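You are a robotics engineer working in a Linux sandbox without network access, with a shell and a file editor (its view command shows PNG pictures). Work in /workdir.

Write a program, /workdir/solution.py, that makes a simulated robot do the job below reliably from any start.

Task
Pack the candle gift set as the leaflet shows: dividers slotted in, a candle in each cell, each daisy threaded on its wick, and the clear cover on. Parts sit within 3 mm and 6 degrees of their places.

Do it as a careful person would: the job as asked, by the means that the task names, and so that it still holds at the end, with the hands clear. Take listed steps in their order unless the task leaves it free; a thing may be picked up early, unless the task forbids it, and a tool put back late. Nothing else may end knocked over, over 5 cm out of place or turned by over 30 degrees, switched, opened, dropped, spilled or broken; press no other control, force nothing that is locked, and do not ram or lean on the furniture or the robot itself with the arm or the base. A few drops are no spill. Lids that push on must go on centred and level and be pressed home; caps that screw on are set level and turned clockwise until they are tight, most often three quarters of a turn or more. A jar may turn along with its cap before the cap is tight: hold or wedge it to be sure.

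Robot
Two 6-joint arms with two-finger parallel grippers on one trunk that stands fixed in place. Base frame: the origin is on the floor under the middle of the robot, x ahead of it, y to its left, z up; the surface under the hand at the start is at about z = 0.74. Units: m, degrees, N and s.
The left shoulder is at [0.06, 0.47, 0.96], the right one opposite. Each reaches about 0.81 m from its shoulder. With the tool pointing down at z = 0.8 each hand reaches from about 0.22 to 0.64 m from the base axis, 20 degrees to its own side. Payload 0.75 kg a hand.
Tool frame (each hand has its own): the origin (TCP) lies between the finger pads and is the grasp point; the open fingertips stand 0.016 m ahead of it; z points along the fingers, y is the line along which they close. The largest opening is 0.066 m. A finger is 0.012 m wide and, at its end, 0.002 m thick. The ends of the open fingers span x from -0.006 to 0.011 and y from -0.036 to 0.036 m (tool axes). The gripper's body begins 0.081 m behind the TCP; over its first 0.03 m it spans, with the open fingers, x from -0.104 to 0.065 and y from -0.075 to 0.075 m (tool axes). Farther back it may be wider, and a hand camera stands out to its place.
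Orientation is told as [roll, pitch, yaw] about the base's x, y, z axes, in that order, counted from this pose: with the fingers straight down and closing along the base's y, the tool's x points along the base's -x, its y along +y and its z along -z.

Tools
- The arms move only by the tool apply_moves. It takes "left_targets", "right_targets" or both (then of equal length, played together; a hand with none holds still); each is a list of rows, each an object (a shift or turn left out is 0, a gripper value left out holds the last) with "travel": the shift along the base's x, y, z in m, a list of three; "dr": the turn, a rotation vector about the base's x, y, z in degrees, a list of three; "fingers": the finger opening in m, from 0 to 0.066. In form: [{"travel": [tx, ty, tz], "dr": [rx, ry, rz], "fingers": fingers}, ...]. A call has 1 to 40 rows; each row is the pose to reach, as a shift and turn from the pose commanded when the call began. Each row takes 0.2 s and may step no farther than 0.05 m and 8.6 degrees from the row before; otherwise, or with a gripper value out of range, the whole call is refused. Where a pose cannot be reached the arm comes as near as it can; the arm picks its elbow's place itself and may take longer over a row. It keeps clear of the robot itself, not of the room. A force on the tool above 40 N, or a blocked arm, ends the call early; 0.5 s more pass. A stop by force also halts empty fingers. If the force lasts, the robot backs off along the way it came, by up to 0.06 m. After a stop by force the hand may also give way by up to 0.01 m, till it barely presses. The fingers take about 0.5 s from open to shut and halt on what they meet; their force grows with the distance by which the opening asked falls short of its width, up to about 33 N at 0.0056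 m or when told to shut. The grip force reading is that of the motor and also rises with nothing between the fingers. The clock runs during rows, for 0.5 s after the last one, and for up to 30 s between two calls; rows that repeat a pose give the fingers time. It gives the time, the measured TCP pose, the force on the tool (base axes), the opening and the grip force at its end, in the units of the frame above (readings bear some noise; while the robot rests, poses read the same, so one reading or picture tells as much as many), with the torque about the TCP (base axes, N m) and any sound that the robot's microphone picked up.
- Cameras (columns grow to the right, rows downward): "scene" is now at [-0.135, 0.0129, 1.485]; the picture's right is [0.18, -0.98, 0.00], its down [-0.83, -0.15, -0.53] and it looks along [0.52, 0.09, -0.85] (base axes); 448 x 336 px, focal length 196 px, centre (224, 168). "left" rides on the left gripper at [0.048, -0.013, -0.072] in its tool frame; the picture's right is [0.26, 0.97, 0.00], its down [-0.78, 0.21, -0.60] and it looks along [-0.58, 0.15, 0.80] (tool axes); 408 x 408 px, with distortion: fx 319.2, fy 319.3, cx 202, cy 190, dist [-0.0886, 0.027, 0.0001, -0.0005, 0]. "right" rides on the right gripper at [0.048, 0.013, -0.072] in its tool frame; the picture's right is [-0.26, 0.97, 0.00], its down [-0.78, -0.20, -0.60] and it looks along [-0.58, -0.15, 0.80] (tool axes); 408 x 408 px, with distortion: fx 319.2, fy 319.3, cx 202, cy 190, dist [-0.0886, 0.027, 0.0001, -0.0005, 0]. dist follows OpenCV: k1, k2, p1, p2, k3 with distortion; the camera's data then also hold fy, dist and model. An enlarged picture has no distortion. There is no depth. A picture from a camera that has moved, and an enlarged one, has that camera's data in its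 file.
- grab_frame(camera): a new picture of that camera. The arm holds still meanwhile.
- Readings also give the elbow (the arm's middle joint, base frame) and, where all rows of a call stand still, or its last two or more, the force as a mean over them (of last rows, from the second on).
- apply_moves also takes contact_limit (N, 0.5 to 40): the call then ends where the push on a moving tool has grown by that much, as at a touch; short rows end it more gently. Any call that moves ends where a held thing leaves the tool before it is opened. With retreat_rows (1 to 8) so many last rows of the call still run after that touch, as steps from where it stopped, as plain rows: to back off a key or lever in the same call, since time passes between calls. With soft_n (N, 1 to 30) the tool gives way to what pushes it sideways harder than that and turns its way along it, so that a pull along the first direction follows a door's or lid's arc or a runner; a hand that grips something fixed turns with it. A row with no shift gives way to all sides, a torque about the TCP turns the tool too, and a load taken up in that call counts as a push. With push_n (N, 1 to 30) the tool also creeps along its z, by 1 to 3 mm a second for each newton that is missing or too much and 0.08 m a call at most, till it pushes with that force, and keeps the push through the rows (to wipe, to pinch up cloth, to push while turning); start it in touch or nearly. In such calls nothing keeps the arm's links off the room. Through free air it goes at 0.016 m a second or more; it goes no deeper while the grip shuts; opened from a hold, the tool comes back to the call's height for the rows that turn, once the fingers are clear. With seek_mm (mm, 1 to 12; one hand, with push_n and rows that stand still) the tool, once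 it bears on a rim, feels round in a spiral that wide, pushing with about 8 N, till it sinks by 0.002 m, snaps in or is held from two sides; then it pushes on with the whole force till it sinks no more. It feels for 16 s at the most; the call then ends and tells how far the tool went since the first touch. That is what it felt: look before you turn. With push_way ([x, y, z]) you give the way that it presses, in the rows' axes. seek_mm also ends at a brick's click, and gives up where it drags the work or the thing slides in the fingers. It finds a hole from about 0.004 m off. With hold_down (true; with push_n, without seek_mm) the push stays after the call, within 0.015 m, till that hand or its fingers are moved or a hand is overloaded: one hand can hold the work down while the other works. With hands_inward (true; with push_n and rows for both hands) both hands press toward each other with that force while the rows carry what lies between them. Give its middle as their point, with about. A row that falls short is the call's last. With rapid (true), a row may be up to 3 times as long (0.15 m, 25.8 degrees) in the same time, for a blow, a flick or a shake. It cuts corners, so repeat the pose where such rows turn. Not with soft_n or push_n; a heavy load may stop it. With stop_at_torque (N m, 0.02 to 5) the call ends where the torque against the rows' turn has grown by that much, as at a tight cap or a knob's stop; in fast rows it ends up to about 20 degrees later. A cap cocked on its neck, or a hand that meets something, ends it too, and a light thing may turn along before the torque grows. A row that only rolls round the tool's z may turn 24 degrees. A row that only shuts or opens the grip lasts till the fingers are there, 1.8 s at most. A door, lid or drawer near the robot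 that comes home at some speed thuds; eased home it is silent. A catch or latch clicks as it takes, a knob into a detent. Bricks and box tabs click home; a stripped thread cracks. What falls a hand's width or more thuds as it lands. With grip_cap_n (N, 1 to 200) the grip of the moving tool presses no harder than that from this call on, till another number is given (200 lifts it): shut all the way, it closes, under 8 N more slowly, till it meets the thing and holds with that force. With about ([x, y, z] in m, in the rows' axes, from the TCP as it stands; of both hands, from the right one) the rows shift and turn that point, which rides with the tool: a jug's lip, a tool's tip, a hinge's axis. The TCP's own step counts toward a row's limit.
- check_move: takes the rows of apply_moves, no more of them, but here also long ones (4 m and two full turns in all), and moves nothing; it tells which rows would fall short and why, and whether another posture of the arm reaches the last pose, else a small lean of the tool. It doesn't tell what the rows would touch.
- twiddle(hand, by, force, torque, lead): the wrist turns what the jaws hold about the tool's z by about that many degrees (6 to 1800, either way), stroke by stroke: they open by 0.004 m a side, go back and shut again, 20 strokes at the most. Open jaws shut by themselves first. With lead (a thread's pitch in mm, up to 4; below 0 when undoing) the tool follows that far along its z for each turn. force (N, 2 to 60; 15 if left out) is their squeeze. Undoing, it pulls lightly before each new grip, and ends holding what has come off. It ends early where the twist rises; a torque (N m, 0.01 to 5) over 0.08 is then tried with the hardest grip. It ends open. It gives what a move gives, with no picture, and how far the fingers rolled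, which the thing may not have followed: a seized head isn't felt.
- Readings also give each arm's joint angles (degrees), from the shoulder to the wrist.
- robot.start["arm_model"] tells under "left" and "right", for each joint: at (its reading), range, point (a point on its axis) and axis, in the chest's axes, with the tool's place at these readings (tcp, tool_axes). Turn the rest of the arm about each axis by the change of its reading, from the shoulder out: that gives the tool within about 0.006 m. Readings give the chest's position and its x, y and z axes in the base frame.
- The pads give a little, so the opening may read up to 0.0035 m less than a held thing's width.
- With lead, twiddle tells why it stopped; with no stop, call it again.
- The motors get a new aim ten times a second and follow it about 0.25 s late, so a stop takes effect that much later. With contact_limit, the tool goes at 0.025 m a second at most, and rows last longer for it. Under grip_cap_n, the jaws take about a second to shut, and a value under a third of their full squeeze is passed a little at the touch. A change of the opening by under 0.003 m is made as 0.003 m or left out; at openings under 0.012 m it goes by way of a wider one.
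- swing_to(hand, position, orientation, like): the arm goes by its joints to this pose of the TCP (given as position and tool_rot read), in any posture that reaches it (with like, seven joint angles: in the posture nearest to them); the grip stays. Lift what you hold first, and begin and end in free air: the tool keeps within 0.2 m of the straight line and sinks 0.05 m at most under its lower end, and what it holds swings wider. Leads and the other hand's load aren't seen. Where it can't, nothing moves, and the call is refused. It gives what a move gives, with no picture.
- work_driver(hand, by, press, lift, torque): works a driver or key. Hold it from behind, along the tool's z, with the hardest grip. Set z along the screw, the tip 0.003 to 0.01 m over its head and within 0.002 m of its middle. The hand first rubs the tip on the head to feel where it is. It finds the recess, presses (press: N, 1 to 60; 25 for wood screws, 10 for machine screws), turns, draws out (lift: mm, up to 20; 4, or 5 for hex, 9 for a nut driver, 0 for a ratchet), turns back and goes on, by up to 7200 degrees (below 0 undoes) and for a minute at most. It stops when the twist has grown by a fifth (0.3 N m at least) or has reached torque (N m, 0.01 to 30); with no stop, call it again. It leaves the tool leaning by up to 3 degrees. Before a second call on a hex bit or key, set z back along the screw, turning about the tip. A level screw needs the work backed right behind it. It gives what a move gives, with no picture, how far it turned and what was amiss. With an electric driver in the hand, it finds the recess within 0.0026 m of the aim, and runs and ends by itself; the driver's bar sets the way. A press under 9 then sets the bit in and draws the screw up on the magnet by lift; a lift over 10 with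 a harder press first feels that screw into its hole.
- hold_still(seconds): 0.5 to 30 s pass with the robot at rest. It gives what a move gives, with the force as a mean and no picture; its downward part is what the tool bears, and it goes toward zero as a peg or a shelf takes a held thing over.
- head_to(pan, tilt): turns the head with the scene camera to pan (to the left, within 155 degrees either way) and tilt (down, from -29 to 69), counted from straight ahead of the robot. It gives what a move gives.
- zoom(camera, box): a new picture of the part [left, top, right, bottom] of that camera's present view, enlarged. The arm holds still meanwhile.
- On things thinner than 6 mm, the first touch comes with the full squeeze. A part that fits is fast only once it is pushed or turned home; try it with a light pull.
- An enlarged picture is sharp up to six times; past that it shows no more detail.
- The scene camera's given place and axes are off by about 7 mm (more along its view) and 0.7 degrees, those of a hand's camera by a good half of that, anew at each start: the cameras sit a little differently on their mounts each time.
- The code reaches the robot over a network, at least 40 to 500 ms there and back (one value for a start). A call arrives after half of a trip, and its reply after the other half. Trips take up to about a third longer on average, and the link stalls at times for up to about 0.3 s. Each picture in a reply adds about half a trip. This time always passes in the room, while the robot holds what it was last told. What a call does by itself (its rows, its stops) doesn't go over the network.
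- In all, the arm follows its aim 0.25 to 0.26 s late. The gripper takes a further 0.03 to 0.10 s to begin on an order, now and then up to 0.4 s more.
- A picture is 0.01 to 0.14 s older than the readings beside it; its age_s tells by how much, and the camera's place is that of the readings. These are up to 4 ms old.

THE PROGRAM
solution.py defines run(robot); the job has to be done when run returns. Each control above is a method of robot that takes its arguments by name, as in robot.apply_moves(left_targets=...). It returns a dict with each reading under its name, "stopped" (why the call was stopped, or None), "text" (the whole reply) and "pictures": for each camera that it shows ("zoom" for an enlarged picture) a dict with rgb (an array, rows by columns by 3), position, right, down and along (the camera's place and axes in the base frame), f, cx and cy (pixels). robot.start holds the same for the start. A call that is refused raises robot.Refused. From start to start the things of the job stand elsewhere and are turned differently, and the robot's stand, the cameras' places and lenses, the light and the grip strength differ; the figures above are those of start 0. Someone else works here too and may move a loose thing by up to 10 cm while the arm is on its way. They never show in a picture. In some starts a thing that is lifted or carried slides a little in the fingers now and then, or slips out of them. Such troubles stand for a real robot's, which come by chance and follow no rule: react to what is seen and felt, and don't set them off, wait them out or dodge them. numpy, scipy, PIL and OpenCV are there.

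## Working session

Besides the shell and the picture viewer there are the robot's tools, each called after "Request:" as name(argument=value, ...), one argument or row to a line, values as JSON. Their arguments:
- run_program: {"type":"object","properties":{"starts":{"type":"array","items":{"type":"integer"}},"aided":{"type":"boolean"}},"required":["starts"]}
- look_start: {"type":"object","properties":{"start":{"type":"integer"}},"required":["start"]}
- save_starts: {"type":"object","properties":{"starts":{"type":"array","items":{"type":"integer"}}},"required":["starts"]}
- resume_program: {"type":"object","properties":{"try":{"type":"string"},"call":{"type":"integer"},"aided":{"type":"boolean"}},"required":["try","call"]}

Start 0 reads:
time_s: 0.0
left_position: [0.3411, 0.0902, 0.9958]
left_tool_rot: [0.8, 0.5, -0.3]
left_wrist_force: [-0.1, 0.1, -0.3]
left_moment: [0.0, 0.02, -0.01]
left_opening: 0.0661
left_grip_force: 0.0
left_joint angles: [53.5, 23.9, 0.0, 68.8, 0.0, 88.2, 53.2]
left_elbow: [0.165, 0.3279, 1.2098]
right_position: [0.4099, -0.2588, 0.9927]
right_tool_rot: [-0.4, 0.7, 0.1]
right_wrist_force: [-0.7, 0.2, -0.4]
right_moment: [0.02, -0.03, 0.03]
right_opening: 0.0661
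right_grip_force: 0.1
right_joint angles: [31.1, 11.1, 0.0, 88.7, 0.1, 81.1, 30.9]
right_elbow: [0.159, -0.4099, 1.2431]
chest position: [0.0001, -0.0001, 0.96]
chest axes: [[1.0, 0.0, 0.0], [0.0, 1.0, 0.0], [0.0, 0.0, 1.0]]
head pan, tilt: [10.2, 58.0]
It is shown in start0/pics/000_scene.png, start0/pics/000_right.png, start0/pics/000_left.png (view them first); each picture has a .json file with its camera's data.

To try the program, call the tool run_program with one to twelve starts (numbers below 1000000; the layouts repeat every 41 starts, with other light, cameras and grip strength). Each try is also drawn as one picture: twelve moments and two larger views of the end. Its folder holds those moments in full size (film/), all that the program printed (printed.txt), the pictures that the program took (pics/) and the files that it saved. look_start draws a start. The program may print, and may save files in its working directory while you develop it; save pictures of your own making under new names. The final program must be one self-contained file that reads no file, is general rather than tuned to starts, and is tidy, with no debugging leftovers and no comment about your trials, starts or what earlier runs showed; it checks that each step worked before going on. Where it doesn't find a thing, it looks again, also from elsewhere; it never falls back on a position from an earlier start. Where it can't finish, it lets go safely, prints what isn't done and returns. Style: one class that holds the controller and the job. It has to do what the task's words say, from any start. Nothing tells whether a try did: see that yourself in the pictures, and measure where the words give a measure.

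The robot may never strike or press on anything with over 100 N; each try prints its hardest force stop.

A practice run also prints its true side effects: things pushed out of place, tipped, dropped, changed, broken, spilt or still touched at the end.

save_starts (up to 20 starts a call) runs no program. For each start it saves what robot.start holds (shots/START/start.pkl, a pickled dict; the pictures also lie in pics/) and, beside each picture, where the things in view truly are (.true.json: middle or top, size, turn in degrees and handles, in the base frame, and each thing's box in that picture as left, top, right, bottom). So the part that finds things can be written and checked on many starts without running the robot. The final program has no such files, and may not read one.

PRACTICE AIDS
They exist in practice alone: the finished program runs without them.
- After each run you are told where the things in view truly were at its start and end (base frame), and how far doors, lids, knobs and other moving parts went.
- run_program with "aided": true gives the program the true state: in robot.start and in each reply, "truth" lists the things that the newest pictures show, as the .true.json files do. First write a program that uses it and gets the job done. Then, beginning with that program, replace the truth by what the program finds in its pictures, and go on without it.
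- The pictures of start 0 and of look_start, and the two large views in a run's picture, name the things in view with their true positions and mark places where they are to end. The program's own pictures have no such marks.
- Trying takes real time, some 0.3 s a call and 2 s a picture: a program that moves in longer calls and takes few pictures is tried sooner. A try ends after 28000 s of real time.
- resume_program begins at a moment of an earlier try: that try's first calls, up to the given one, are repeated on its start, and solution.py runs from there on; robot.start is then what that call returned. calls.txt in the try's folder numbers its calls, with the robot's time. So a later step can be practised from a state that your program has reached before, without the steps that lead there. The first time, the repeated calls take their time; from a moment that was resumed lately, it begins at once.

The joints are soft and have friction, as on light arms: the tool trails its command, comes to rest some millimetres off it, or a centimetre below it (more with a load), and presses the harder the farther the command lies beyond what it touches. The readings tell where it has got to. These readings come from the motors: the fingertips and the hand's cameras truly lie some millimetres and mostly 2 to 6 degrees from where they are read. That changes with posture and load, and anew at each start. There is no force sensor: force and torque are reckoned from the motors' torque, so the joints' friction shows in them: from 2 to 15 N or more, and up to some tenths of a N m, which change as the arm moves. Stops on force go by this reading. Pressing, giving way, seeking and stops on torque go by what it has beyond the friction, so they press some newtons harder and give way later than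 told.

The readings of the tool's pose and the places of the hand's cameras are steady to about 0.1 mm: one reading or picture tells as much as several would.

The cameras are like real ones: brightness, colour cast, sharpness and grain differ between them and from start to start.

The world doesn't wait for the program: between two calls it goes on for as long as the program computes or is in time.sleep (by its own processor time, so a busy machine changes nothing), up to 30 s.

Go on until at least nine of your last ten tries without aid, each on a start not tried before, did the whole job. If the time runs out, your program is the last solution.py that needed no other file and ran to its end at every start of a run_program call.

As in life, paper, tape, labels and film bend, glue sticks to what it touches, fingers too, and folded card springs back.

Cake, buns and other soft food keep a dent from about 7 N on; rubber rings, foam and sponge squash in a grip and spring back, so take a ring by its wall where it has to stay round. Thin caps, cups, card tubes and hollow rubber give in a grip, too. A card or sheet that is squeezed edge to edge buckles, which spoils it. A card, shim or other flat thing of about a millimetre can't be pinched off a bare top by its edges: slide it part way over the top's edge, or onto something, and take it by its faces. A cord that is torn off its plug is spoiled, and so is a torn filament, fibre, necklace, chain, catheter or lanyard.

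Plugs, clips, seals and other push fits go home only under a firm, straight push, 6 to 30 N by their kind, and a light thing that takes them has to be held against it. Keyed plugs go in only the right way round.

```bash
cd /workdir; ls -laR . | head -50; cat start0/pics/*.json; nproc; free -g; python3 -c "import cv2, scipy, numpy; print(cv2.__version__, scipy.__version__, numpy.__version__)"
```

```text
.:
total 16
drwxr-xr-x  4 agent agent 4096 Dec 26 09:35 .
drwxr-xr-x 22 root  root  4096 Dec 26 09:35 ..
drwxr-xr-x  2 agent agent 4096 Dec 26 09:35 pics
drwxr-xr-x  3 agent agent 4096 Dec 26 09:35 start0

./pics:
total 8
drwxr-xr-x 2 agent agent 4096 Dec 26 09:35 .
drwxr-xr-x 4 agent agent 4096 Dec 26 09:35 ..

./start0:
total 12
drwxr-xr-x 3 agent agent 4096 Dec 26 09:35 .
drwxr-xr-x 4 agent agent 4096 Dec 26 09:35 ..
drwxr-xr-x 2 agent agent 4096 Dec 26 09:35 pics

./start0/pics:
total 744
drwxr-xr-x 2 agent agent   4096 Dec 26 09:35 .
drwxr-xr-x 3 agent agent   4096 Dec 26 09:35 ..
-rw-r--r-- 1 agent agent    275 Jan  1  1970 000_left.json
-rw-r--r-- 1 agent agent 269948 Jan  1  1970 000_left.png
-rw-r--r-- 1 agent agent    279 Jan  1  1970 000_right.json
-rw-r--r-- 1 agent agent 247535 Jan  1  1970 000_right.png
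-rw-r--r-- 1 agent agent    197 Jan  1  1970 000_scene.json
-rw-r--r-- 1 agent agent 219759 Jan  1  1970 000_scene.png
{"position": [0.2929, 0.0767, 1.0683], "right": [-0.2527, 0.9675, 0.0149], "down": [0.7819, 0.195, 0.5922], "along": [0.5699, 0.1612, -0.8057], "f": 319.2, "cx": 202.0, "cy": 190.0, "fy": 319.3, "dist": [-0.0886, 0.027, 0.0001, -0.0005, 0], "model": "radial", "age_s": 0.038}{"position": [0.3623, -0.2455, 1.0654], "right": [0.2524, 0.9675, -0.0105], "down": [0.7842, -0.1983, 0.5878], "along": [0.5668, -0.1567, -0.8089], "f": 319.2, "cx": 202.0, "cy": 190.0, "fy": 319.3, "dist": [-0.0886, 0.027, 0.0001, -0.0005, 0], "model": "radial", "age_s": 0.024}{"position": [-0.135, 0.0129, 1.485], "right": [0.1767, -0.9843, 0.0], "down": [-0.8348, -0.1499, -0.5297], "along": [0.5214, 0.0936, -0.8482], "f": 196.0, "cx": 224.0, "cy": 168.0, "age_s": 0.028}2
               total        used        free      shared  buff/cache   available
Mem:               3           0           3           0           0           3
Swap:              0           0           0
4.12.0 1.16.1 2.3.5
```

View /workdir/start0/pics/000_scene.png

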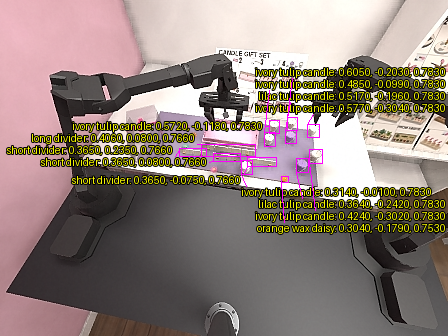

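View /workdir/start0/pics/000_right.png

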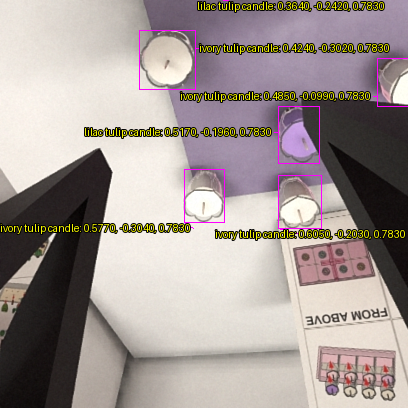

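View /workdir/start0/pics/000_left.png

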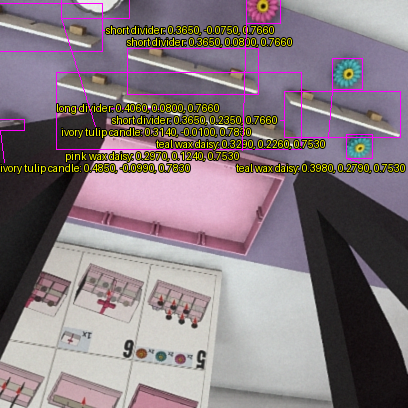

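Request:
save_starts(
  starts=[0,1,2,3,4,5,6,7,8,9,10,11,12,13,14,15,16,17,18,19],
)

```text
shots/0: start.pkl, pics/000_scene.true.json, pics/000_right.true.json, pics/000_left.true.json
shots/1: start.pkl, pics/000_scene.true.json, pics/000_right.true.json, pics/000_left.true.json
shots/2: start.pkl, pics/000_scene.true.json, pics/000_right.true.json, pics/000_left.true.json
shots/3: start.pkl, pics/000_scene.true.json, pics/000_right.true.json, pics/000_left.true.json
shots/4: start.pkl, pics/000_scene.true.json, pics/000_right.true.json, pics/000_left.true.json
shots/5: start.pkl, pics/000_scene.true.json, pics/000_right.true.json, pics/000_left.true.json
shots/6: start.pkl, pics/000_scene.true.json, pics/000_right.true.json, pics/000_left.true.json
shots/7: start.pkl, pics/000_scene.true.json, pics/000_right.true.json, pics/000_left.true.json
shots/8: start.pkl, pics/000_scene.true.json, pics/000_right.true.json, pics/000_left.true.json
shots/9: start.pkl, pics/000_scene.true.json, pics/000_right.true.json, pics/000_left.true.json
shots/10: start.pkl, pics/000_scene.true.json, pics/000_right.true.json, pics/000_left.true.json
shots/11: start.pkl, pics/000_scene.true.json, pics/000_right.true.json, pics/000_left.true.json
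shots/12: start.pkl, pics/000_scene.true.json, pics/000_right.true.json, pics/000_left.true.json
shots/13: start.pkl, pics/000_scene.true.json, pics/000_right.true.json, pics/000_left.true.json
shots/14: start.pkl, pics/000_scene.true.json, pics/000_right.true.json, pics/000_left.true.json
shots/15: start.pkl, pics/000_scene.true.json, pics/000_right.true.json, pics/000_left.true.json
shots/16: start.pkl, pics/000_scene.true.json, pics/000_right.true.json, pics/000_left.true.json
shots/17: start.pkl, pics/000_scene.true.json, pics/000_right.true.json, pics/000_left.true.json
shots/18: start.pkl, pics/000_scene.true.json, pics/000_right.true.json, pics/000_left.true.json
shots/19: start.pkl, pics/000_scene.true.json, pics/000_right.true.json, pics/000_left.true.json
```

Request:
look_start(
  start=1,
)

```text
time_s: 0.0
left_position: [0.3721, 0.1878, 0.9968]
left_tool_rot: [0.5, 0.7, -0.1]
left_wrist_force: [-0.1, 0.1, 0.3]
left_moment: [0.02, -0.01, 0.03]
left_opening: 0.066
left_grip_force: 0.1
left_joint angles: [42.1, 13.3, 0.0, 84.8, 0.1, 82.9, 41.9]
left_elbow: [0.154, 0.3847, 1.238]
right_position: [0.2704, -0.1005, 1.0794]
right_tool_rot: [-0.8, 0.5, 0.3]
right_wrist_force: [0.7, 0.1, 0.3]
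right_moment: [0.03, 0.0, -0.01]
right_opening: 0.066
right_grip_force: 0.0
right_joint angles: [60.3, 14.3, 0.0, 67.4, 0.1, 99.3, 60.0]
right_elbow: [0.125, -0.3549, 1.236]
chest position: [0.0002, 0.0001, 0.9599]
chest axes: [[1.0, 0.0, 0.0], [0.0, 1.0, 0.0], [0.0, 0.0, 1.0]]
head pan, tilt: [-0.8, 53.8]
pictures: runs/002_start1/pics/000_scene.png, runs/002_start1/pics/000_right.png, runs/002_start1/pics/000_left.png
```

```bash
cd /workdir; cat shots/0/pics/000_scene.true.json; echo; cat shots/0/pics/000_left.true.json; echo; python3 -c "
import pickle
d=pickle.load(open('shots/0/start.pkl','rb'))
for k,v in d.items():
    if k=='pictures':
        for c,p in v.items(): print(c,{a:(b if a!='rgb' else b.shape) for a,b in p.items()})
    else: print(k,repr(v))
"
```

```text
{"time_s": 0.0, "things": [{"name": "long divider", "centre": [0.406, 0.08, 0.766], "size": [0.246, 0.003, 0.034], "yaw": -90.0, "tilt": 0, "foot_top_z": [0.749, 0.783], "box": [201, 144, 255, 156]}, {"name": "short divider", "centre": [0.365, 0.235, 0.766], "size": [0.122, 0.003, 0.034], "yaw": -90.0, "tilt": 0, "foot_top_z": [0.749, 0.783], "box": [179, 148, 206, 156]}, {"name": "short divider", "centre": [0.365, 0.08, 0.766], "size": [0.122, 0.003, 0.034], "yaw": -90.0, "tilt": 0, "foot_top_z": [0.749, 0.783], "box": [213, 153, 240, 161]}, {"name": "short divider", "centre": [0.365, -0.075, 0.766], "size": [0.122, 0.003, 0.034], "yaw": -90.0, "tilt": 0, "foot_top_z": [0.749, 0.783], "box": [247, 157, 276, 166]}, {"name": "ivory tulip candle", "centre": [0.314, -0.01, 0.783], "size": [0.044, 0.043, 0.069], "yaw": 86.0, "tilt": 0, "foot_top_z": [0.749, 0.818], "box": [241, 160, 252, 174]}, {"name": "ivory tulip candle", "centre": [0.572, -0.118, 0.783], "size": [0.044, 0.043, 0.069], "yaw": 153.0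, "tilt": 0, "foot_top_z": [0.749, 0.818], "box": [269, 120, 279, 133]}, {"name": "teal wax daisy", "centre": [0.329, 0.226, 0.753], "size": [0.027, 0.027, 0.009], "yaw": -74.0, "tilt": 0, "foot_top_z": [0.749, 0.758]}, {"name": "ivory tulip candle", "centre": [0.577, -0.304, 0.783], "size": [0.044, 0.043, 0.069], "yaw": -73.0, "tilt": 0, "foot_top_z": [0.749, 0.818], "box": [307, 124, 319, 137]}, {"name": "pink wax daisy", "centre": [0.297, 0.124, 0.753], "size": [0.027, 0.027, 0.009], "yaw": -70.0, "tilt": 0, "foot_top_z": [0.749, 0.758]}, {"name": "lilac tulip candle", "centre": [0.517, -0.196, 0.783], "size": [0.044, 0.043, 0.069], "yaw": 176.0, "tilt": 0, "foot_top_z": [0.749, 0.818], "box": [285, 130, 296, 143]}, {"name": "lilac tulip candle", "centre": [0.364, -0.242, 0.783], "size": [0.044, 0.043, 0.069], "yaw": -2.0, "tilt": 0, "foot_top_z": [0.749, 0.818], "box": [296, 158, 308, 172]}, {"name": "ivory tulip candle", "centre": [0.424, -0.302, 0.783], "size": [0.044, 0.043, 0.069], "yaw": 12.0, "tilt": 0, "foot_top_z": [0.749, 0.818], "box": [309, 149, 322, 163]}, {"name": "ivory tulip candle", "centre": [0.485, -0.099, 0.783], "size": [0.044, 0.043, 0.069], "yaw": 77.0, "tilt": 0, "foot_top_z": [0.749, 0.818], "box": [264, 132, 275, 146]}, {"name": "teal wax daisy", "centre": [0.398, 0.279, 0.753], "size": [0.027, 0.027, 0.009], "yaw": 143.0, "tilt": 0, "foot_top_z": [0.749, 0.758]}, {"name": "ivory tulip candle", "centre": [0.605, -0.203, 0.783], "size": [0.044, 0.043, 0.069], "yaw": -89.0, "tilt": 0, "foot_top_z": [0.749, 0.818], "box": [287, 117, 297, 130]}, {"name": "orange wax daisy", "centre": [0.304, -0.179, 0.753], "size": [0.027, 0.027, 0.009], "yaw": 47.0, "tilt": 0, "foot_top_z": [0.749, 0.758], "box": [281, 176, 288, 182]}]}
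{"time_s": 0.0, "things": [{"name": "long divider", "centre": [0.406, 0.08, 0.766], "size": [0.246, 0.003, 0.034], "yaw": -90.0, "tilt": 0, "foot_top_z": [0.749, 0.783], "box": [56, 72, 301, 149]}, {"name": "short divider", "centre": [0.365, 0.235, 0.766], "size": [0.122, 0.003, 0.034], "yaw": -90.0, "tilt": 0, "foot_top_z": [0.749, 0.783], "box": [284, 91, 400, 137]}, {"name": "short divider", "centre": [0.365, 0.08, 0.766], "size": [0.122, 0.003, 0.034], "yaw": -90.0, "tilt": 0, "foot_top_z": [0.749, 0.783], "box": [127, 48, 258, 94]}, {"name": "short divider", "centre": [0.365, -0.075, 0.766], "size": [0.122, 0.003, 0.034], "yaw": -90.0, "tilt": 0, "foot_top_z": [0.749, 0.783], "box": [-21, 3, 102, 51]}, {"name": "ivory tulip candle", "centre": [0.314, -0.01, 0.783], "size": [0.044, 0.043, 0.069], "yaw": 86.0, "tilt": 0, "foot_top_z": [0.749, 0.818], "box": [61, -35, 129, 18]}, {"name": "ivory tulip candle", "centre": [0.572, -0.118, 0.783], "size": [0.044, 0.043, 0.069], "yaw": 153.0, "tilt": 0, "foot_top_z": [0.749, 0.818]}, {"name": "teal wax daisy", "centre": [0.329, 0.226, 0.753], "size": [0.027, 0.027, 0.009], "yaw": -74.0, "tilt": 0, "foot_top_z": [0.749, 0.758], "box": [332, 58, 362, 89]}, {"name": "ivory tulip candle", "centre": [0.577, -0.304, 0.783], "size": [0.044, 0.043, 0.069], "yaw": -73.0, "tilt": 0, "foot_top_z": [0.749, 0.818]}, {"name": "pink wax daisy", "centre": [0.297, 0.124, 0.753], "size": [0.027, 0.027, 0.009], "yaw": -70.0, "tilt": 0, "foot_top_z": [0.749, 0.758], "box": [246, -13, 280, 23]}, {"name": "lilac tulip candle", "centre": [0.517, -0.196, 0.783], "size": [0.044, 0.043, 0.069], "yaw": 176.0, "tilt": 0, "foot_top_z": [0.749, 0.818]}, {"name": "lilac tulip candle", "centre": [0.364, -0.242, 0.783], "size": [0.044, 0.043, 0.069], "yaw":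 -2.0, "tilt": 0, "foot_top_z": [0.749, 0.818]}, {"name": "ivory tulip candle", "centre": [0.424, -0.302, 0.783], "size": [0.044, 0.043, 0.069], "yaw": 12.0, "tilt": 0, "foot_top_z": [0.749, 0.818]}, {"name": "ivory tulip candle", "centre": [0.485, -0.099, 0.783], "size": [0.044, 0.043, 0.069], "yaw": 77.0, "tilt": 0, "foot_top_z": [0.749, 0.818], "box": [-16, 119, 24, 130]}, {"name": "teal wax daisy", "centre": [0.398, 0.279, 0.753], "size": [0.027, 0.027, 0.009], "yaw": 143.0, "tilt": 0, "foot_top_z": [0.749, 0.758], "box": [346, 134, 372, 158]}, {"name": "ivory tulip candle", "centre": [0.605, -0.203, 0.783], "size": [0.044, 0.043, 0.069], "yaw": -89.0, "tilt": 0, "foot_top_z": [0.749, 0.818]}, {"name": "orange wax daisy", "centre": [0.304, -0.179, 0.753], "size": [0.027, 0.027, 0.009], "yaw": 47.0, "tilt": 0, "foot_top_z": [0.749, 0.758]}]}
stopped None
text 'time_s: 0.0\nleft_position: [0.3411, 0.0902, 0.9958]\nleft_tool_rot: [0.8, 0.5, -0.3]\nleft_wrist_force: [-0.1, 0.1, -0.3]\nleft_moment: [0.0, 0.02, -0.01]\nleft_opening: 0.0661\nleft_grip_force: 0.0\nleft_joint angles: [53.5, 23.9, 0.0, 68.8, 0.0, 88.2, 53.2]\nleft_elbow: [0.165, 0.3279, 1.2098]\nright_position: [0.4099, -0.2588, 0.9927]\nright_tool_rot: [-0.4, 0.7, 0.1]\nright_wrist_force: [-0.7, 0.2, -0.4]\nright_moment: [0.02, -0.03, 0.03]\nright_opening: 0.0661\nright_grip_force: 0.1\nright_joint angles: [31.1, 11.1, 0.0, 88.7, 0.1, 81.1, 30.9]\nright_elbow: [0.159, -0.4099, 1.2431]\nchest position: [0.0001, -0.0001, 0.96]\nchest axes: [[1.0, 0.0, 0.0], [0.0, 1.0, 0.0], [0.0, 0.0, 1.0]]\nhead pan, tilt: [10.2, 58.0]'
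time_s 0.0
left_position [0.3411, 0.0902, 0.9958]
left_tool_rot [0.8, 0.5, -0.3]
left_wrist_force [-0.1, 0.1, -0.3]
left_moment [0.0, 0.02, -0.01]
left_opening 0.0661
left_grip_force 0.0
left_joint angles [53.5, 23.9, 0.0, 68.8, 0.0, 88.2, 53.2]
left_elbow [0.165, 0.3279, 1.2098]
right_position [0.4099, -0.2588, 0.9927]
right_tool_rot [-0.4, 0.7, 0.1]
right_wrist_force [-0.7, 0.2, -0.4]
right_moment [0.02, -0.03, 0.03]
right_opening 0.0661
right_grip_force 0.1
right_joint angles [31.1, 11.1, 0.0, 88.7, 0.1, 81.1, 30.9]
right_elbow [0.159, -0.4099, 1.2431]
chest position [0.0001, -0.0001, 0.96]
chest axes [[1.0, 0.0, 0.0], [0.0, 1.0, 0.0], [0.0, 0.0, 1.0]]
head pan, tilt [10.2, 58.0]
scene {'position': array([-0.135 ,  0.0129,  1.485 ]), 'right': array([ 0.1767, -0.9843,  0.    ]), 'down': array([-0.8348, -0.1499, -0.5297]), 'along': array([ 0.5214,  0.0936, -0.8482]), 'f': 196.0, 'cx': 224.0, 'cy': 168.0, 'age_s': 0.028, 'rgb': (336, 448, 3)}
right {'position': array([ 0.3623, -0.2455,  1.0654]), 'right': array([ 0.2524,  0.9675, -0.0105]), 'down': array([ 0.7842, -0.1983,  0.5878]), 'along': array([ 0.5668, -0.1567, -0.8089]), 'f': 319.2, 'cx': 202.0, 'cy': 190.0, 'fy': 319.3, 'dist': array([-0.0886,  0.027 ,  0.0001, -0.0005,  0.    ]), 'model': 'radial', 'age_s': 0.024, 'rgb': (408, 408, 3)}
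left {'position': array([0.2929, 0.0767, 1.0683]), 'right': array([-0.2527,  0.9675,  0.0149]), 'down': array([0.7819, 0.195 , 0.5922]), 'along': array([ 0.5699,  0.1612, -0.8057]), 'f': 319.2, 'cx': 202.0, 'cy': 190.0, 'fy': 319.3, 'dist': array([-0.0886,  0.027 ,  0.0001, -0.0005,  0.    ]), 'model': 'radial', 'age_s': 0.038, 'rgb': (408, 408, 3)}
arm_model {'left': {'at': [53.53, 23.93, 0.0, 68.84, -0.03, 88.17, 53.22], 'range': [[-175.0, 175.0], [-104.0, 70.0], [0.0, 0.0], [2.0, 178.0], [-175.0, 175.0], [-105.0, 126.0], [-175.0, 175.0]], 'point': [[0.06, 0.47, -0.048], [0.06, 0.47, 0.0], [0.06, 0.47, 0.0], [0.1647, 0.3284, 0.2501], [0.2834, 0.1677, 0.2404], [0.3428, 0.0874, 0.2356], [0.3418, 0.0888, 0.1308]], 'axis': [[0.0, 0.0, -1.0], [0.8042, 0.5944, 0.0], [0.0, 0.0, 0.0], [0.8042, 0.5944, 0.0], [-0.5937, 0.8032, 0.0483], [0.8042, 0.5944, 0.0006], [0.0093, -0.0135, 0.9999]], 'slides': [False, False, False, False, False, False, False], 'tcp': [0.341, 0.0901, 0.0359], 'tool_axes': [[-1.0, 0.0046, 0.0086], [0.0048, 0.9999, 0.0135], [-0.0085, 0.0135, -0.9999]]}, 'right': {'at': [31.12, 11.06, 0.0, 88.66, 0.06, 81.14, 30.91], 'range': [[-175.0, 175.0], [-104.0, 70.0], [0.0, 0.0], [2.0, 178.0], [-175.0, 175.0], [-105.0, 126.0], [-175.0, 175.0]], 'point': [[0.06, -0.47, -0.048], [0.06, -0.47, 0.0], [0.06, -0.47, 0.0], [0.1593, -0.4101, 0.283], [0.3281, -0.3082, 0.2493], [0.4125, -0.2573, 0.2324], [0.4111, -0.258, 0.1276]], 'axis': [[0.0, 0.0, 1.0], [-0.5168, 0.8561, 0.0], [0.0, 0.0, 0.0], [-0.5168, 0.8561, 0.0], [0.8438, 0.5094, -0.1687], [-0.5166, 0.8562, 0.0011], [-0.0133, -0.0068, -0.9999]], 'slides': [False, False, False, False, False, False, False], 'tcp': [0.4099, -0.2586, 0.0327], 'tool_axes': [[-0.9999, -0.0026, 0.0125], [-0.0026, 1.0, -0.0067], [-0.0125, -0.0068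, -0.9999]]}}
```

View /workdir/runs/002_start1/pics/000_scene.png

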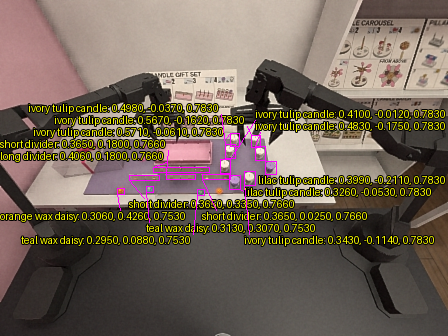

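```bash
cd /workdir; python3 - <<'E'
import json,glob
for s in range(20):
    th={}
    for c in ['scene','left','right']:
        for t in json.load(open(f'shots/{s}/pics/000_{c}.true.json'))['things']:
            th[(t['name'],tuple(t['centre']))]=t
    print('START',s)
    for k,t in sorted(th.items()):
        print('   ',t['name'],t['centre'],t['size'],t['yaw'], {a:b for a,b in t.items() if a not in ('name','centre','size','yaw','box','tilt','foot_top_z')}) if s<3 or ('candle' not in t['name'] and 'daisy' not in t['name'] and 'short' not in t['name']) else None
E
cat > solution.py <<'E'
import numpy as np
from PIL import Image
def run(robot):
    print(robot.start.get('truth'))
    r=robot.apply_moves(left_targets=[{"travel":[-0.01*i,0.035*i,0.01*i]} for i in range(1,9)],right_targets=[{"travel":[-0.01*i,-0.02*i,0.01*i]} for i in range(1,9)])
    print(r['text']); print(r.keys(), r['pictures'].keys())
    r=robot.head_to(pan=0,tilt=45)
    print(r['text'])
    for box in [[150,60,300,172],[160,90,235,146],[215,90,290,146],[160,60,235,116],[215,60,290,116],[130,140,330,290],[80,140,230,252],[200,140,350,252]]:
        r=robot.zoom(camera='scene',box=box)
        print(r['text'],{a:(b if a!='rgb' else b.shape) for a,b in r['pictures']['zoom'].items()})
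E
```

```text
START 0
    ivory tulip candle [0.314, -0.01, 0.783] [0.044, 0.043, 0.069] 86.0 {}
    ivory tulip candle [0.424, -0.302, 0.783] [0.044, 0.043, 0.069] 12.0 {}
    ivory tulip candle [0.485, -0.099, 0.783] [0.044, 0.043, 0.069] 77.0 {}
    ivory tulip candle [0.572, -0.118, 0.783] [0.044, 0.043, 0.069] 153.0 {}
    ivory tulip candle [0.577, -0.304, 0.783] [0.044, 0.043, 0.069] -73.0 {}
    ivory tulip candle [0.605, -0.203, 0.783] [0.044, 0.043, 0.069] -89.0 {}
    lilac tulip candle [0.364, -0.242, 0.783] [0.044, 0.043, 0.069] -2.0 {}
    lilac tulip candle [0.517, -0.196, 0.783] [0.044, 0.043, 0.069] 176.0 {}
    long divider [0.406, 0.08, 0.766] [0.246, 0.003, 0.034] -90.0 {}
    orange wax daisy [0.304, -0.179, 0.753] [0.027, 0.027, 0.009] 47.0 {}
    pink wax daisy [0.297, 0.124, 0.753] [0.027, 0.027, 0.009] -70.0 {}
    short divider [0.365, -0.075, 0.766] [0.122, 0.003, 0.034] -90.0 {}
    short divider [0.365, 0.08, 0.766] [0.122, 0.003, 0.034] -90.0 {}
    short divider [0.365, 0.235, 0.766] [0.122, 0.003, 0.034] -90.0 {}
    teal wax daisy [0.329, 0.226, 0.753] [0.027, 0.027, 0.009] -74.0 {}
    teal wax daisy [0.398, 0.279, 0.753] [0.027, 0.027, 0.009] 143.0 {}
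START 1
    ivory tulip candle [0.343, -0.114, 0.783] [0.044, 0.043, 0.069] 2.0 {}
    ivory tulip candle [0.41, -0.012, 0.783] [0.044, 0.043, 0.069] 118.0 {}
    ivory tulip candle [0.483, -0.175, 0.783] [0.044, 0.043, 0.069] -10.0 {}
    ivory tulip candle [0.498, -0.037, 0.783] [0.044, 0.043, 0.069] 90.0 {}
    ivory tulip candle [0.567, -0.162, 0.783] [0.044, 0.043, 0.069] 14.0 {}
    ivory tulip candle [0.571, -0.061, 0.783] [0.044, 0.043, 0.069] -25.0 {}
    lilac tulip candle [0.326, -0.053, 0.783] [0.044, 0.043, 0.069] 169.0 {}
    lilac tulip candle [0.399, -0.211, 0.783] [0.044, 0.043, 0.069] 149.0 {}
    long divider [0.406, 0.18, 0.766] [0.246, 0.003, 0.034] -90.0 {}
    orange wax daisy [0.306, 0.426, 0.753] [0.027, 0.027, 0.009] -7.0 {}
    pink wax daisy [0.558, 0.381, 0.753] [0.027, 0.027, 0.009] 57.0 {}
    short divider [0.365, 0.025, 0.766] [0.122, 0.003, 0.034] -90.0 {}
    short divider [0.365, 0.18, 0.766] [0.122, 0.003, 0.034] -90.0 {}
    short divider [0.365, 0.335, 0.766] [0.122, 0.003, 0.034] -90.0 {}
    teal wax daisy [0.295, 0.088, 0.753] [0.027, 0.027, 0.009] -113.0 {}
    teal wax daisy [0.313, 0.307, 0.753] [0.027, 0.027, 0.009] -25.0 {}
START 2
    ivory tulip candle [0.327, -0.058, 0.783] [0.044, 0.043, 0.069] -170.0 {}
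    ivory tulip candle [0.376, 0.042, 0.783] [0.044, 0.043, 0.069] -103.0 {}
    ivory tulip candle [0.519, -0.156, 0.783] [0.044, 0.043, 0.069] 81.0 {}
    ivory tulip candle [0.528, 0.03, 0.783] [0.044, 0.043, 0.069] -90.0 {}
    ivory tulip candle [0.55, -0.083, 0.783] [0.044, 0.043, 0.069] 163.0 {}
    lilac tulip candle [0.45, -0.048, 0.783] [0.044, 0.043, 0.069] -90.0 {}
    lilac tulip candle [0.45, 0.03, 0.783] [0.044, 0.043, 0.069] -90.0 {}
    long divider [0.356, 0.23, 0.766] [0.246, 0.003, 0.034] -90.0 {}
    orange wax daisy [0.397, 0.407, 0.753] [0.027, 0.027, 0.009] 40.0 {}
    pink wax daisy [0.268, 0.2, 0.753] [0.027, 0.027, 0.009] -90.0 {}
    pink wax daisy [0.268, 0.26, 0.753] [0.027, 0.027, 0.009] -90.0 {}
    short divider [0.315, 0.075, 0.766] [0.122, 0.003, 0.034] -90.0 {}
    short divider [0.315, 0.23, 0.766] [0.122, 0.003, 0.034] -90.0 {}
    short divider [0.315, 0.385, 0.766] [0.122, 0.003, 0.034] -90.0 {}
    teal wax daisy [0.268, 0.14, 0.753] [0.027, 0.027, 0.009] -90.0 {}
    teal wax daisy [0.268, 0.32, 0.753] [0.027, 0.027, 0.009] -90.0 {}
START 3
    long divider [0.406, 0.13, 0.766] [0.246, 0.003, 0.034] -90.0 {}
START 4
    clear cover [0.517, 0.55, 0.799] [0.262, 0.138, 0.101] -38.0 {}
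    long divider [0.406, 0.18, 0.766] [0.246, 0.003, 0.034] -90.0 {}
START 5
    long divider [0.406, 0.28, 0.766] [0.246, 0.003, 0.034] -90.0 {}
START 6
    long divider [0.406, 0.18, 0.766] [0.246, 0.003, 0.034] -90.0 {}
START 7
    long divider [0.406, 0.13, 0.766] [0.246, 0.003, 0.034] -90.0 {}
START 8
    long divider [0.406, 0.18, 0.766] [0.246, 0.003, 0.034] -90.0 {}
START 9
    long divider [0.406, 0.18, 0.766] [0.246, 0.003, 0.034] -90.0 {}
START 10
    long divider [0.406, 0.08, 0.766] [0.246, 0.003, 0.034] -90.0 {}
START 11
    long divider [0.406, 0.08, 0.766] [0.246, 0.003, 0.034] -90.0 {}
START 12
    long divider [0.406, 0.18, 0.766] [0.246, 0.003, 0.034] -90.0 {}
START 13
    long divider [0.406, 0.18, 0.766] [0.246, 0.003, 0.034] -90.0 {}
START 14
    long divider [0.406, 0.18, 0.766] [0.246, 0.003, 0.034] -90.0 {}
START 15
    long divider [0.406, 0.18, 0.766] [0.246, 0.003, 0.034] -90.0 {}
START 16
    long divider [0.406, 0.08, 0.766] [0.246, 0.003, 0.034] -90.0 {}
START 17
    long divider [0.406, 0.08, 0.766] [0.246, 0.003, 0.034] -90.0 {}
START 18
    long divider [0.406, 0.18, 0.766] [0.246, 0.003, 0.034] -90.0 {}
START 19
    long divider [0.406, 0.08, 0.766] [0.246, 0.003, 0.034] -90.0 {}
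```

Request:
run_program(
  starts=[0],
  aided=true,
)

```text
start 0: the program ran to its end; ended at 9 s after 10 calls; force stops 0; side effects: none; picture: runs/003_start0/film.png
truly, at the start (base frame, m): long divider middle [0.406, 0.08, 0.766], turned -90.0 degrees; short divider middle [0.365, 0.235, 0.766], turned -90.0 degrees; short divider middle [0.365, 0.08, 0.766], turned -90.0 degrees; short divider middle [0.365, -0.075, 0.766], turned -90.0 degrees; ivory tulip candle middle [0.314, -0.01, 0.783], turned 86.0 degrees; ivory tulip candle middle [0.572, -0.118, 0.783], turned 153.0 degrees; teal wax daisy middle [0.329, 0.226, 0.753], turned -74.0 degrees; ivory tulip candle middle [0.577, -0.304, 0.783], turned -73.0 degrees; pink wax daisy middle [0.297, 0.124, 0.753], turned -70.0 degrees; lilac tulip candle middle [0.517, -0.196, 0.783], turned 176.0 degrees; lilac tulip candle middle [0.364, -0.242, 0.783], turned -2.0 degrees; ivory tulip candle middle [0.424, -0.302, 0.783], turned 12.0 degrees; ivory tulip candle middle [0.485, -0.099, 0.783], turned 77.0 degrees; teal wax daisy middle [0.398, 0.279, 0.753], turned 143.0 degrees; ivory tulip candle middle [0.605, -0.203, 0.783], turned -89.0 degrees; orange wax daisy middle [0.304, -0.179, 0.753], turned 47.0 degrees
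truly, at the end (base frame, m): long divider middle [0.406, 0.08, 0.766], turned -90.0 degrees; short divider middle [0.365, 0.235, 0.766], turned -90.0 degrees; short divider middle [0.365, 0.08, 0.766], turned -90.0 degrees; short divider middle [0.365, -0.075, 0.766], turned -90.0 degrees; ivory tulip candle middle [0.314, -0.01, 0.783], turned 86.0 degrees; ivory tulip candle middle [0.572, -0.118, 0.783], turned 153.0 degrees; teal wax daisy middle [0.329, 0.226, 0.753], turned -74.0 degrees; ivory tulip candle middle [0.577, -0.304, 0.783], turned -73.0 degrees; pink wax daisy middle [0.297, 0.124, 0.753], turned -70.0 degrees; lilac tulip candle middle [0.517, -0.196, 0.783], turned 176.0 degrees; lilac tulip candle middle [0.364, -0.242, 0.783], turned -2.0 degrees; ivory tulip candle middle [0.424, -0.302, 0.783], turned 12.0 degrees; ivory tulip candle middle [0.485, -0.099, 0.783], turned 77.0 degrees; teal wax daisy middle [0.398, 0.279, 0.753], turned 143.0 degrees; ivory tulip candle middle [0.605, -0.203, 0.783], turned -89.0 degrees; orange wax daisy middle [0.304, -0.179, 0.753], turned 47.0 degrees
,  1.5033]), 'right': array([ 1.e-04, -1.e+00,  0.e+00]), 'down': array([-7.069e-01, -1.000e-04, -7.073e-01]), 'along': array([ 7.073e-01,  1.000e-04, -7.069e-01]), 'f': 585.5, 'cx': 221.0, 'cy': 323.3, 'age_s': 0.031, 'rgb': (336, 448, 3)}
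5.97 times; it has an f, cx and cy of its own {'position': array([-0.1199,  0.    ,  1.5033]), 'right': array([ 1.e-04, -1.e+00,  0.e+00]), 'down': array([-7.069e-01, -1.000e-04, -7.073e-01]), 'along': array([ 7.073e-01,  1.000e-04, -7.069e-01]), 'f': 1171.0, 'cx': 382.3, 'cy': 466.7, 'age_s': 0.039, 'rgb': (336, 448, 3)}
5.97 times; it has an f, cx and cy of its own {'position': array([-0.1199,  0.    ,  1.5033]), 'right': array([ 1.e-04, -1.e+00,  0.e+00]), 'down': array([-7.069e-01, -1.000e-04, -7.073e-01]), 'along': array([ 7.073e-01,  1.000e-04, -7.069e-01]), 'f': 1171.0, 'cx': 53.8, 'cy': 466.7, 'age_s': 0.036, 'rgb': (336, 448, 3)}
5.97 times; it has an f, cx and cy of its own {'position': array([-0.1199,  0.    ,  1.5033]), 'right': array([ 1.e-04, -1.e+00,  0.e+00]), 'down': array([-7.069e-01, -1.000e-04, -7.073e-01]), 'along': array([ 7.073e-01,  1.000e-04, -7.069e-01]), 'f': 1171.0, 'cx': 382.3, 'cy': 645.9, 'age_s': 0.024, 'rgb': (336, 448, 3)}
5.97 times; it has an f, cx and cy of its own {'position': array([-0.1199,  0.    ,  1.5033]), 'right': array([ 1.e-04, -1.e+00,  0.e+00]), 'down': array([-7.069e-01, -1.000e-04, -7.073e-01]), 'along': array([ 7.073e-01,  1.000e-04, -7.069e-01]), 'f': 1171.0, 'cx': 53.8, 'cy': 645.9, 'age_s': 0.038, 'rgb': (336, 448, 3)}
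2.24 times; it has an f, cx and cy of its own {'position': array([-0.1199,  0.    ,  1.5033]), 'right': array([ 1.e-04, -1.e+00,  0.e+00]), 'down': array([-7.069e-01, -1.000e-04, -7.073e-01]), 'along': array([ 7.073e-01,  1.000e-04, -7.069e-01]), 'f': 439.1, 'cx': 210.6, 'cy': 62.7, 'age_s': 0.032, 'rgb': (336, 448, 3)}
2.99 times; it has an f, cx and cy of its own {'position': array([-0.1199,  0.    ,  1.5033]), 'right': array([ 1.e-04, -1.e+00,  0.e+00]), 'down': array([-7.069e-01, -1.000e-04, -7.073e-01]), 'along': array([ 7.073e-01,  1.000e-04, -7.069e-01]), 'f': 585.5, 'cx': 430.1, 'cy': 84.4, 'age_s': 0.043, 'rgb': (336, 448, 3)}
2.99 times; it has an f, cx and cy of its own {'position': array([-0.1199,  0.    ,  1.5033]), 'right': array([ 1.e-04, -1.e+00,  0.e+00]), 'down': array([-7.069e-01, -1.000e-04, -7.073e-01]), 'along': array([ 7.073e-01,  1.000e-04, -7.069e-01]), 'f': 585.5, 'cx': 71.7, 'cy': 84.4, 'age_s': 0.047, 'rgb': (336, 448, 3)}
```

```bash
cd /workdir; ls -R runs/003_start0; head -c 5000 runs/003_start0/printed.txt | tail -c 2500; cat runs/003_start0/calls.txt
```

```text
runs/003_start0:
calls.txt
film
film.png
pics
printed.txt
solution.py

runs/003_start0/film:
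00_0s.png
01_0s.png
02_0s.png
03_6s.png
04_6s.png
05_6s.png
06_6s.png
07_6s.png
08_6s.png
09_9s.png
10_9s.png
11_9s.png

runs/003_start0/pics:
000_left.json
000_left.png
000_right.json
000_right.png
000_scene.json
000_scene.png
003_zoom.json
003_zoom.png
004_zoom.json
004_zoom.png
005_zoom.json
005_zoom.png
007_zoom.json
007_zoom.png
008_zoom.json
008_zoom.png
009_zoom.json
009_zoom.png
010_zoom.json
010_zoom.png
011_zoom.json
011_zoom.png
1]
left_moment: [-0.08, -0.13, 0.04]
left_opening: 0.0661
left_grip_force: 0.0
left_joint angles: [26.8, -24.4, 0.0, 109.7, 0.0, 95.2, 26.5]
left_elbow: [-0.0019, 0.501, 1.2579]
right_position: [0.3316, -0.4174, 1.0757]
right_tool_rot: [0.1, 0.5, 0.1]
right_wrist_force: [5.1, 1.3, 1.7]
right_moment: [0.0, -0.17, 0.01]
right_opening: 0.0661
right_grip_force: 0.1
right_joint angles: [10.9, -15.2, 0.0, 103.3, 0.2, 92.5, 10.8]
right_elbow: [0.039, -0.474, 1.2649]
left joints allow a turn about the tool's z of: [200.0, -140.0]
right joints allow a turn about the tool's z of: [160.0, -180.0]
chest position: [0.0001, -0.0001, 0.96]
chest axes: [[1.0, 0.0, 0.0], [0.0, 1.0, 0.0], [0.0, 0.0, 1.0]]
head pan, tilt: [10.2, 58.0]
dict_keys(['stopped', 'text', 'time_s', 'left_position', 'left_tool_rot', 'left_wrist_force', 'left_moment', 'left_opening', 'left_grip_force', 'left_joint angles', 'left_elbow', 'right_position', 'right_tool_rot', 'right_wrist_force', 'right_moment', 'right_opening', 'right_grip_force', 'right_joint angles', 'right_elbow', "left joints allow a turn about the tool's z of", "right joints allow a turn about the tool's z of", 'chest position', 'chest axes', 'head pan, tilt', 'truth', 'pictures']) dict_keys([])
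time_s: 3.9
left_position: [0.2624, 0.368, 1.083]
left_tool_rot: [0.2, 0.5, -0.2]
left_wrist_force: [2.6, -1.8, 0.6]
left_moment: [-0.07, -0.14, 0.0]
left_opening: 0.0661
left_grip_force: 0.1
left_joint angles: [26.7, -24.5, 0.0, 109.7, 0.0, 95.4, 26.5]
left_elbow: [-0.0031, 0.502, 1.2581]
right_position: [0.3312, -0.4175, 1.0755]
right_tool_rot: [0.1, 0.6, 0.1]
right_wrist_force: [4.8, 1.6, 1.6]
right_moment: [-0.02, -0.17, 0.01]
right_opening: 0.0661
right_grip_force: 0.1
right_joint angles: [10.9, -15.3, 0.0, 103.3, 0.2, 92.5, 10.8]
right_elbow: [0.039, -0.474, 1.2649]
chest position: [0.0001, -0.0001, 0.96]
chest axes: [[1.0, 0.0, 0.0], [0.0, 1.0, 0.0], [0.0, 0.0, 1.0]]
head pan, tilt: [0.0, 45.0]
2.99 times; it has an f, cx and cy of its own {'position': array([-0.1199,  0.    ,  1.5033]), 'right': array([ 1.e-04, -1.e+00,  0.e+00]), 'down': array([-7.069e-01, -1.000e-04, -7.073e-01]), 'along': array([ 7.073e-01,  1.000e-04, -7.069e-01]), 'f': 585.5, 'cx': 221.0, 'cy': 323.3, 'age_s': 0.031, 'rgb': (336, 448, 3)}
5.97 times; it has an f, cx and cy of its own {'position': array([-0.1199,  0.    ,  1.5033]), 'right': array([ 1.e-04, -1.e+00,  0.e+00]), 'down': array([-7.069e-01, -1.000e-04, -7.073e-01]), 'along': array([ 7.073e-01,  1.0001 2.4 s apply_moves
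2 3.9 s head_to
3 4.3 s zoom
4 4.9 s zoom
5 5.5 s zoom
6 6.1 s zoom
7 6.8 s zoom
8 7.4 s zoom
9 8.0 s zoom
10 8.6 s zoom
```

View /workdir/runs/003_start0/film.png

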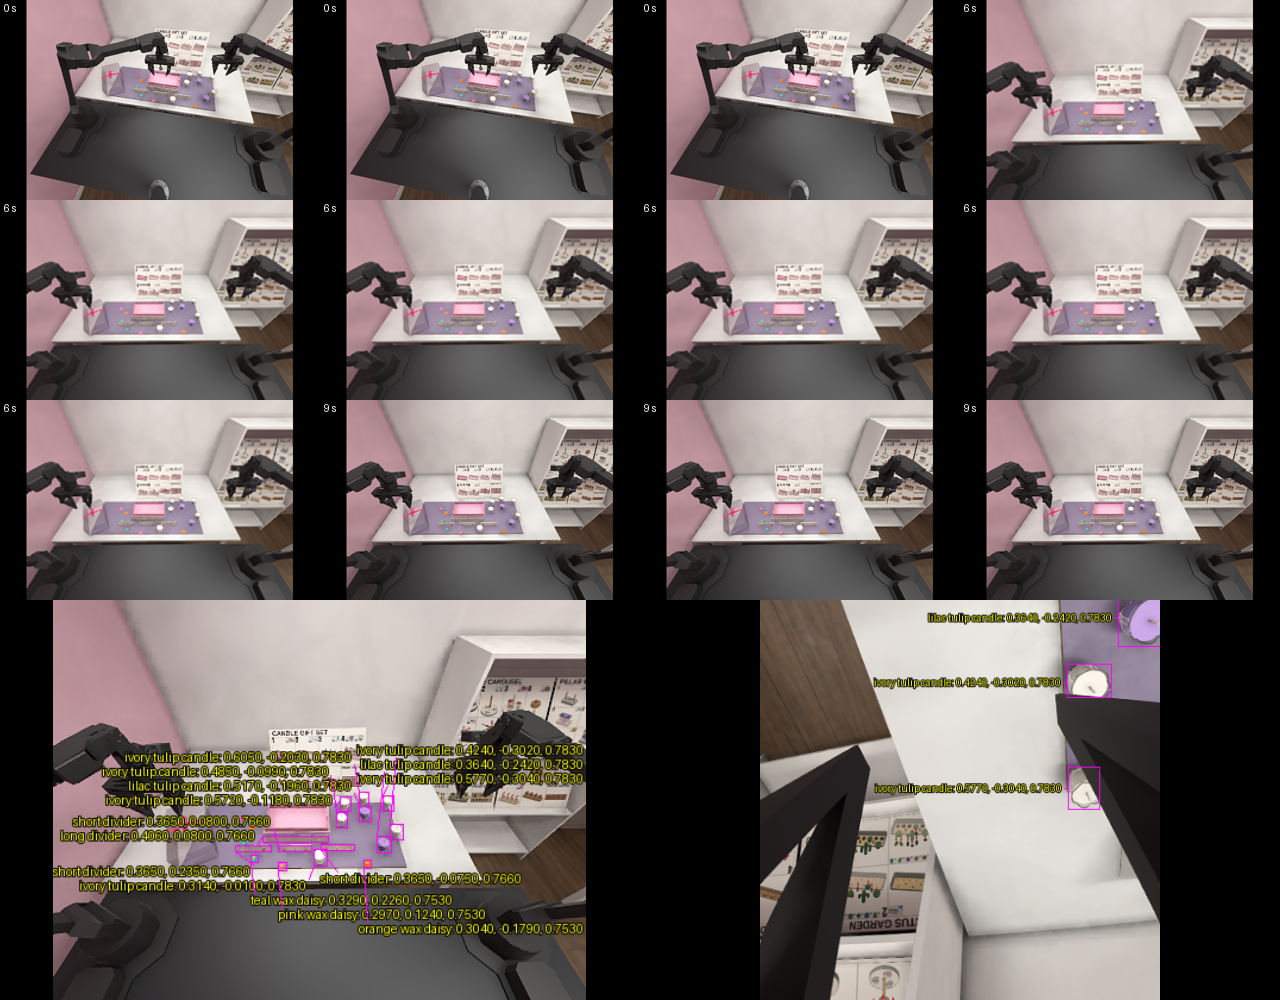

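```bash
cd /workdir; mkdir -p tmp; cat > mont.py <<'E'
import sys
from PIL import Image
# usage: mont.py out cols scale files...
out,cols,sc=sys.argv[1],int(sys.argv[2]),float(sys.argv[3])
ims=[Image.open(f).convert('RGB') for f in sys.argv[4:]]
ims=[i.resize((int(i.width*sc),int(i.height*sc)),Image.LANCZOS) for i in ims]
w=max(i.width for i in ims);h=max(i.height for i in ims)
rows=(len(ims)+cols-1)//cols
M=Image.new('RGB',(w*cols,h*rows))
for k,i in enumerate(ims): M.paste(i,((k%cols)*w,(k//cols)*h))
M.save(out)
E
p=runs/003_start0/pics; python3 mont.py tmp/a.png 2 1.6 $p/003_zoom.png $p/004_zoom.png $p/005_zoom.png $p/009_zoom.png;  python3 mont.py tmp/b.png 2 1.6 $p/010_zoom.png $p/011_zoom.png
```

```text
(no output)
```

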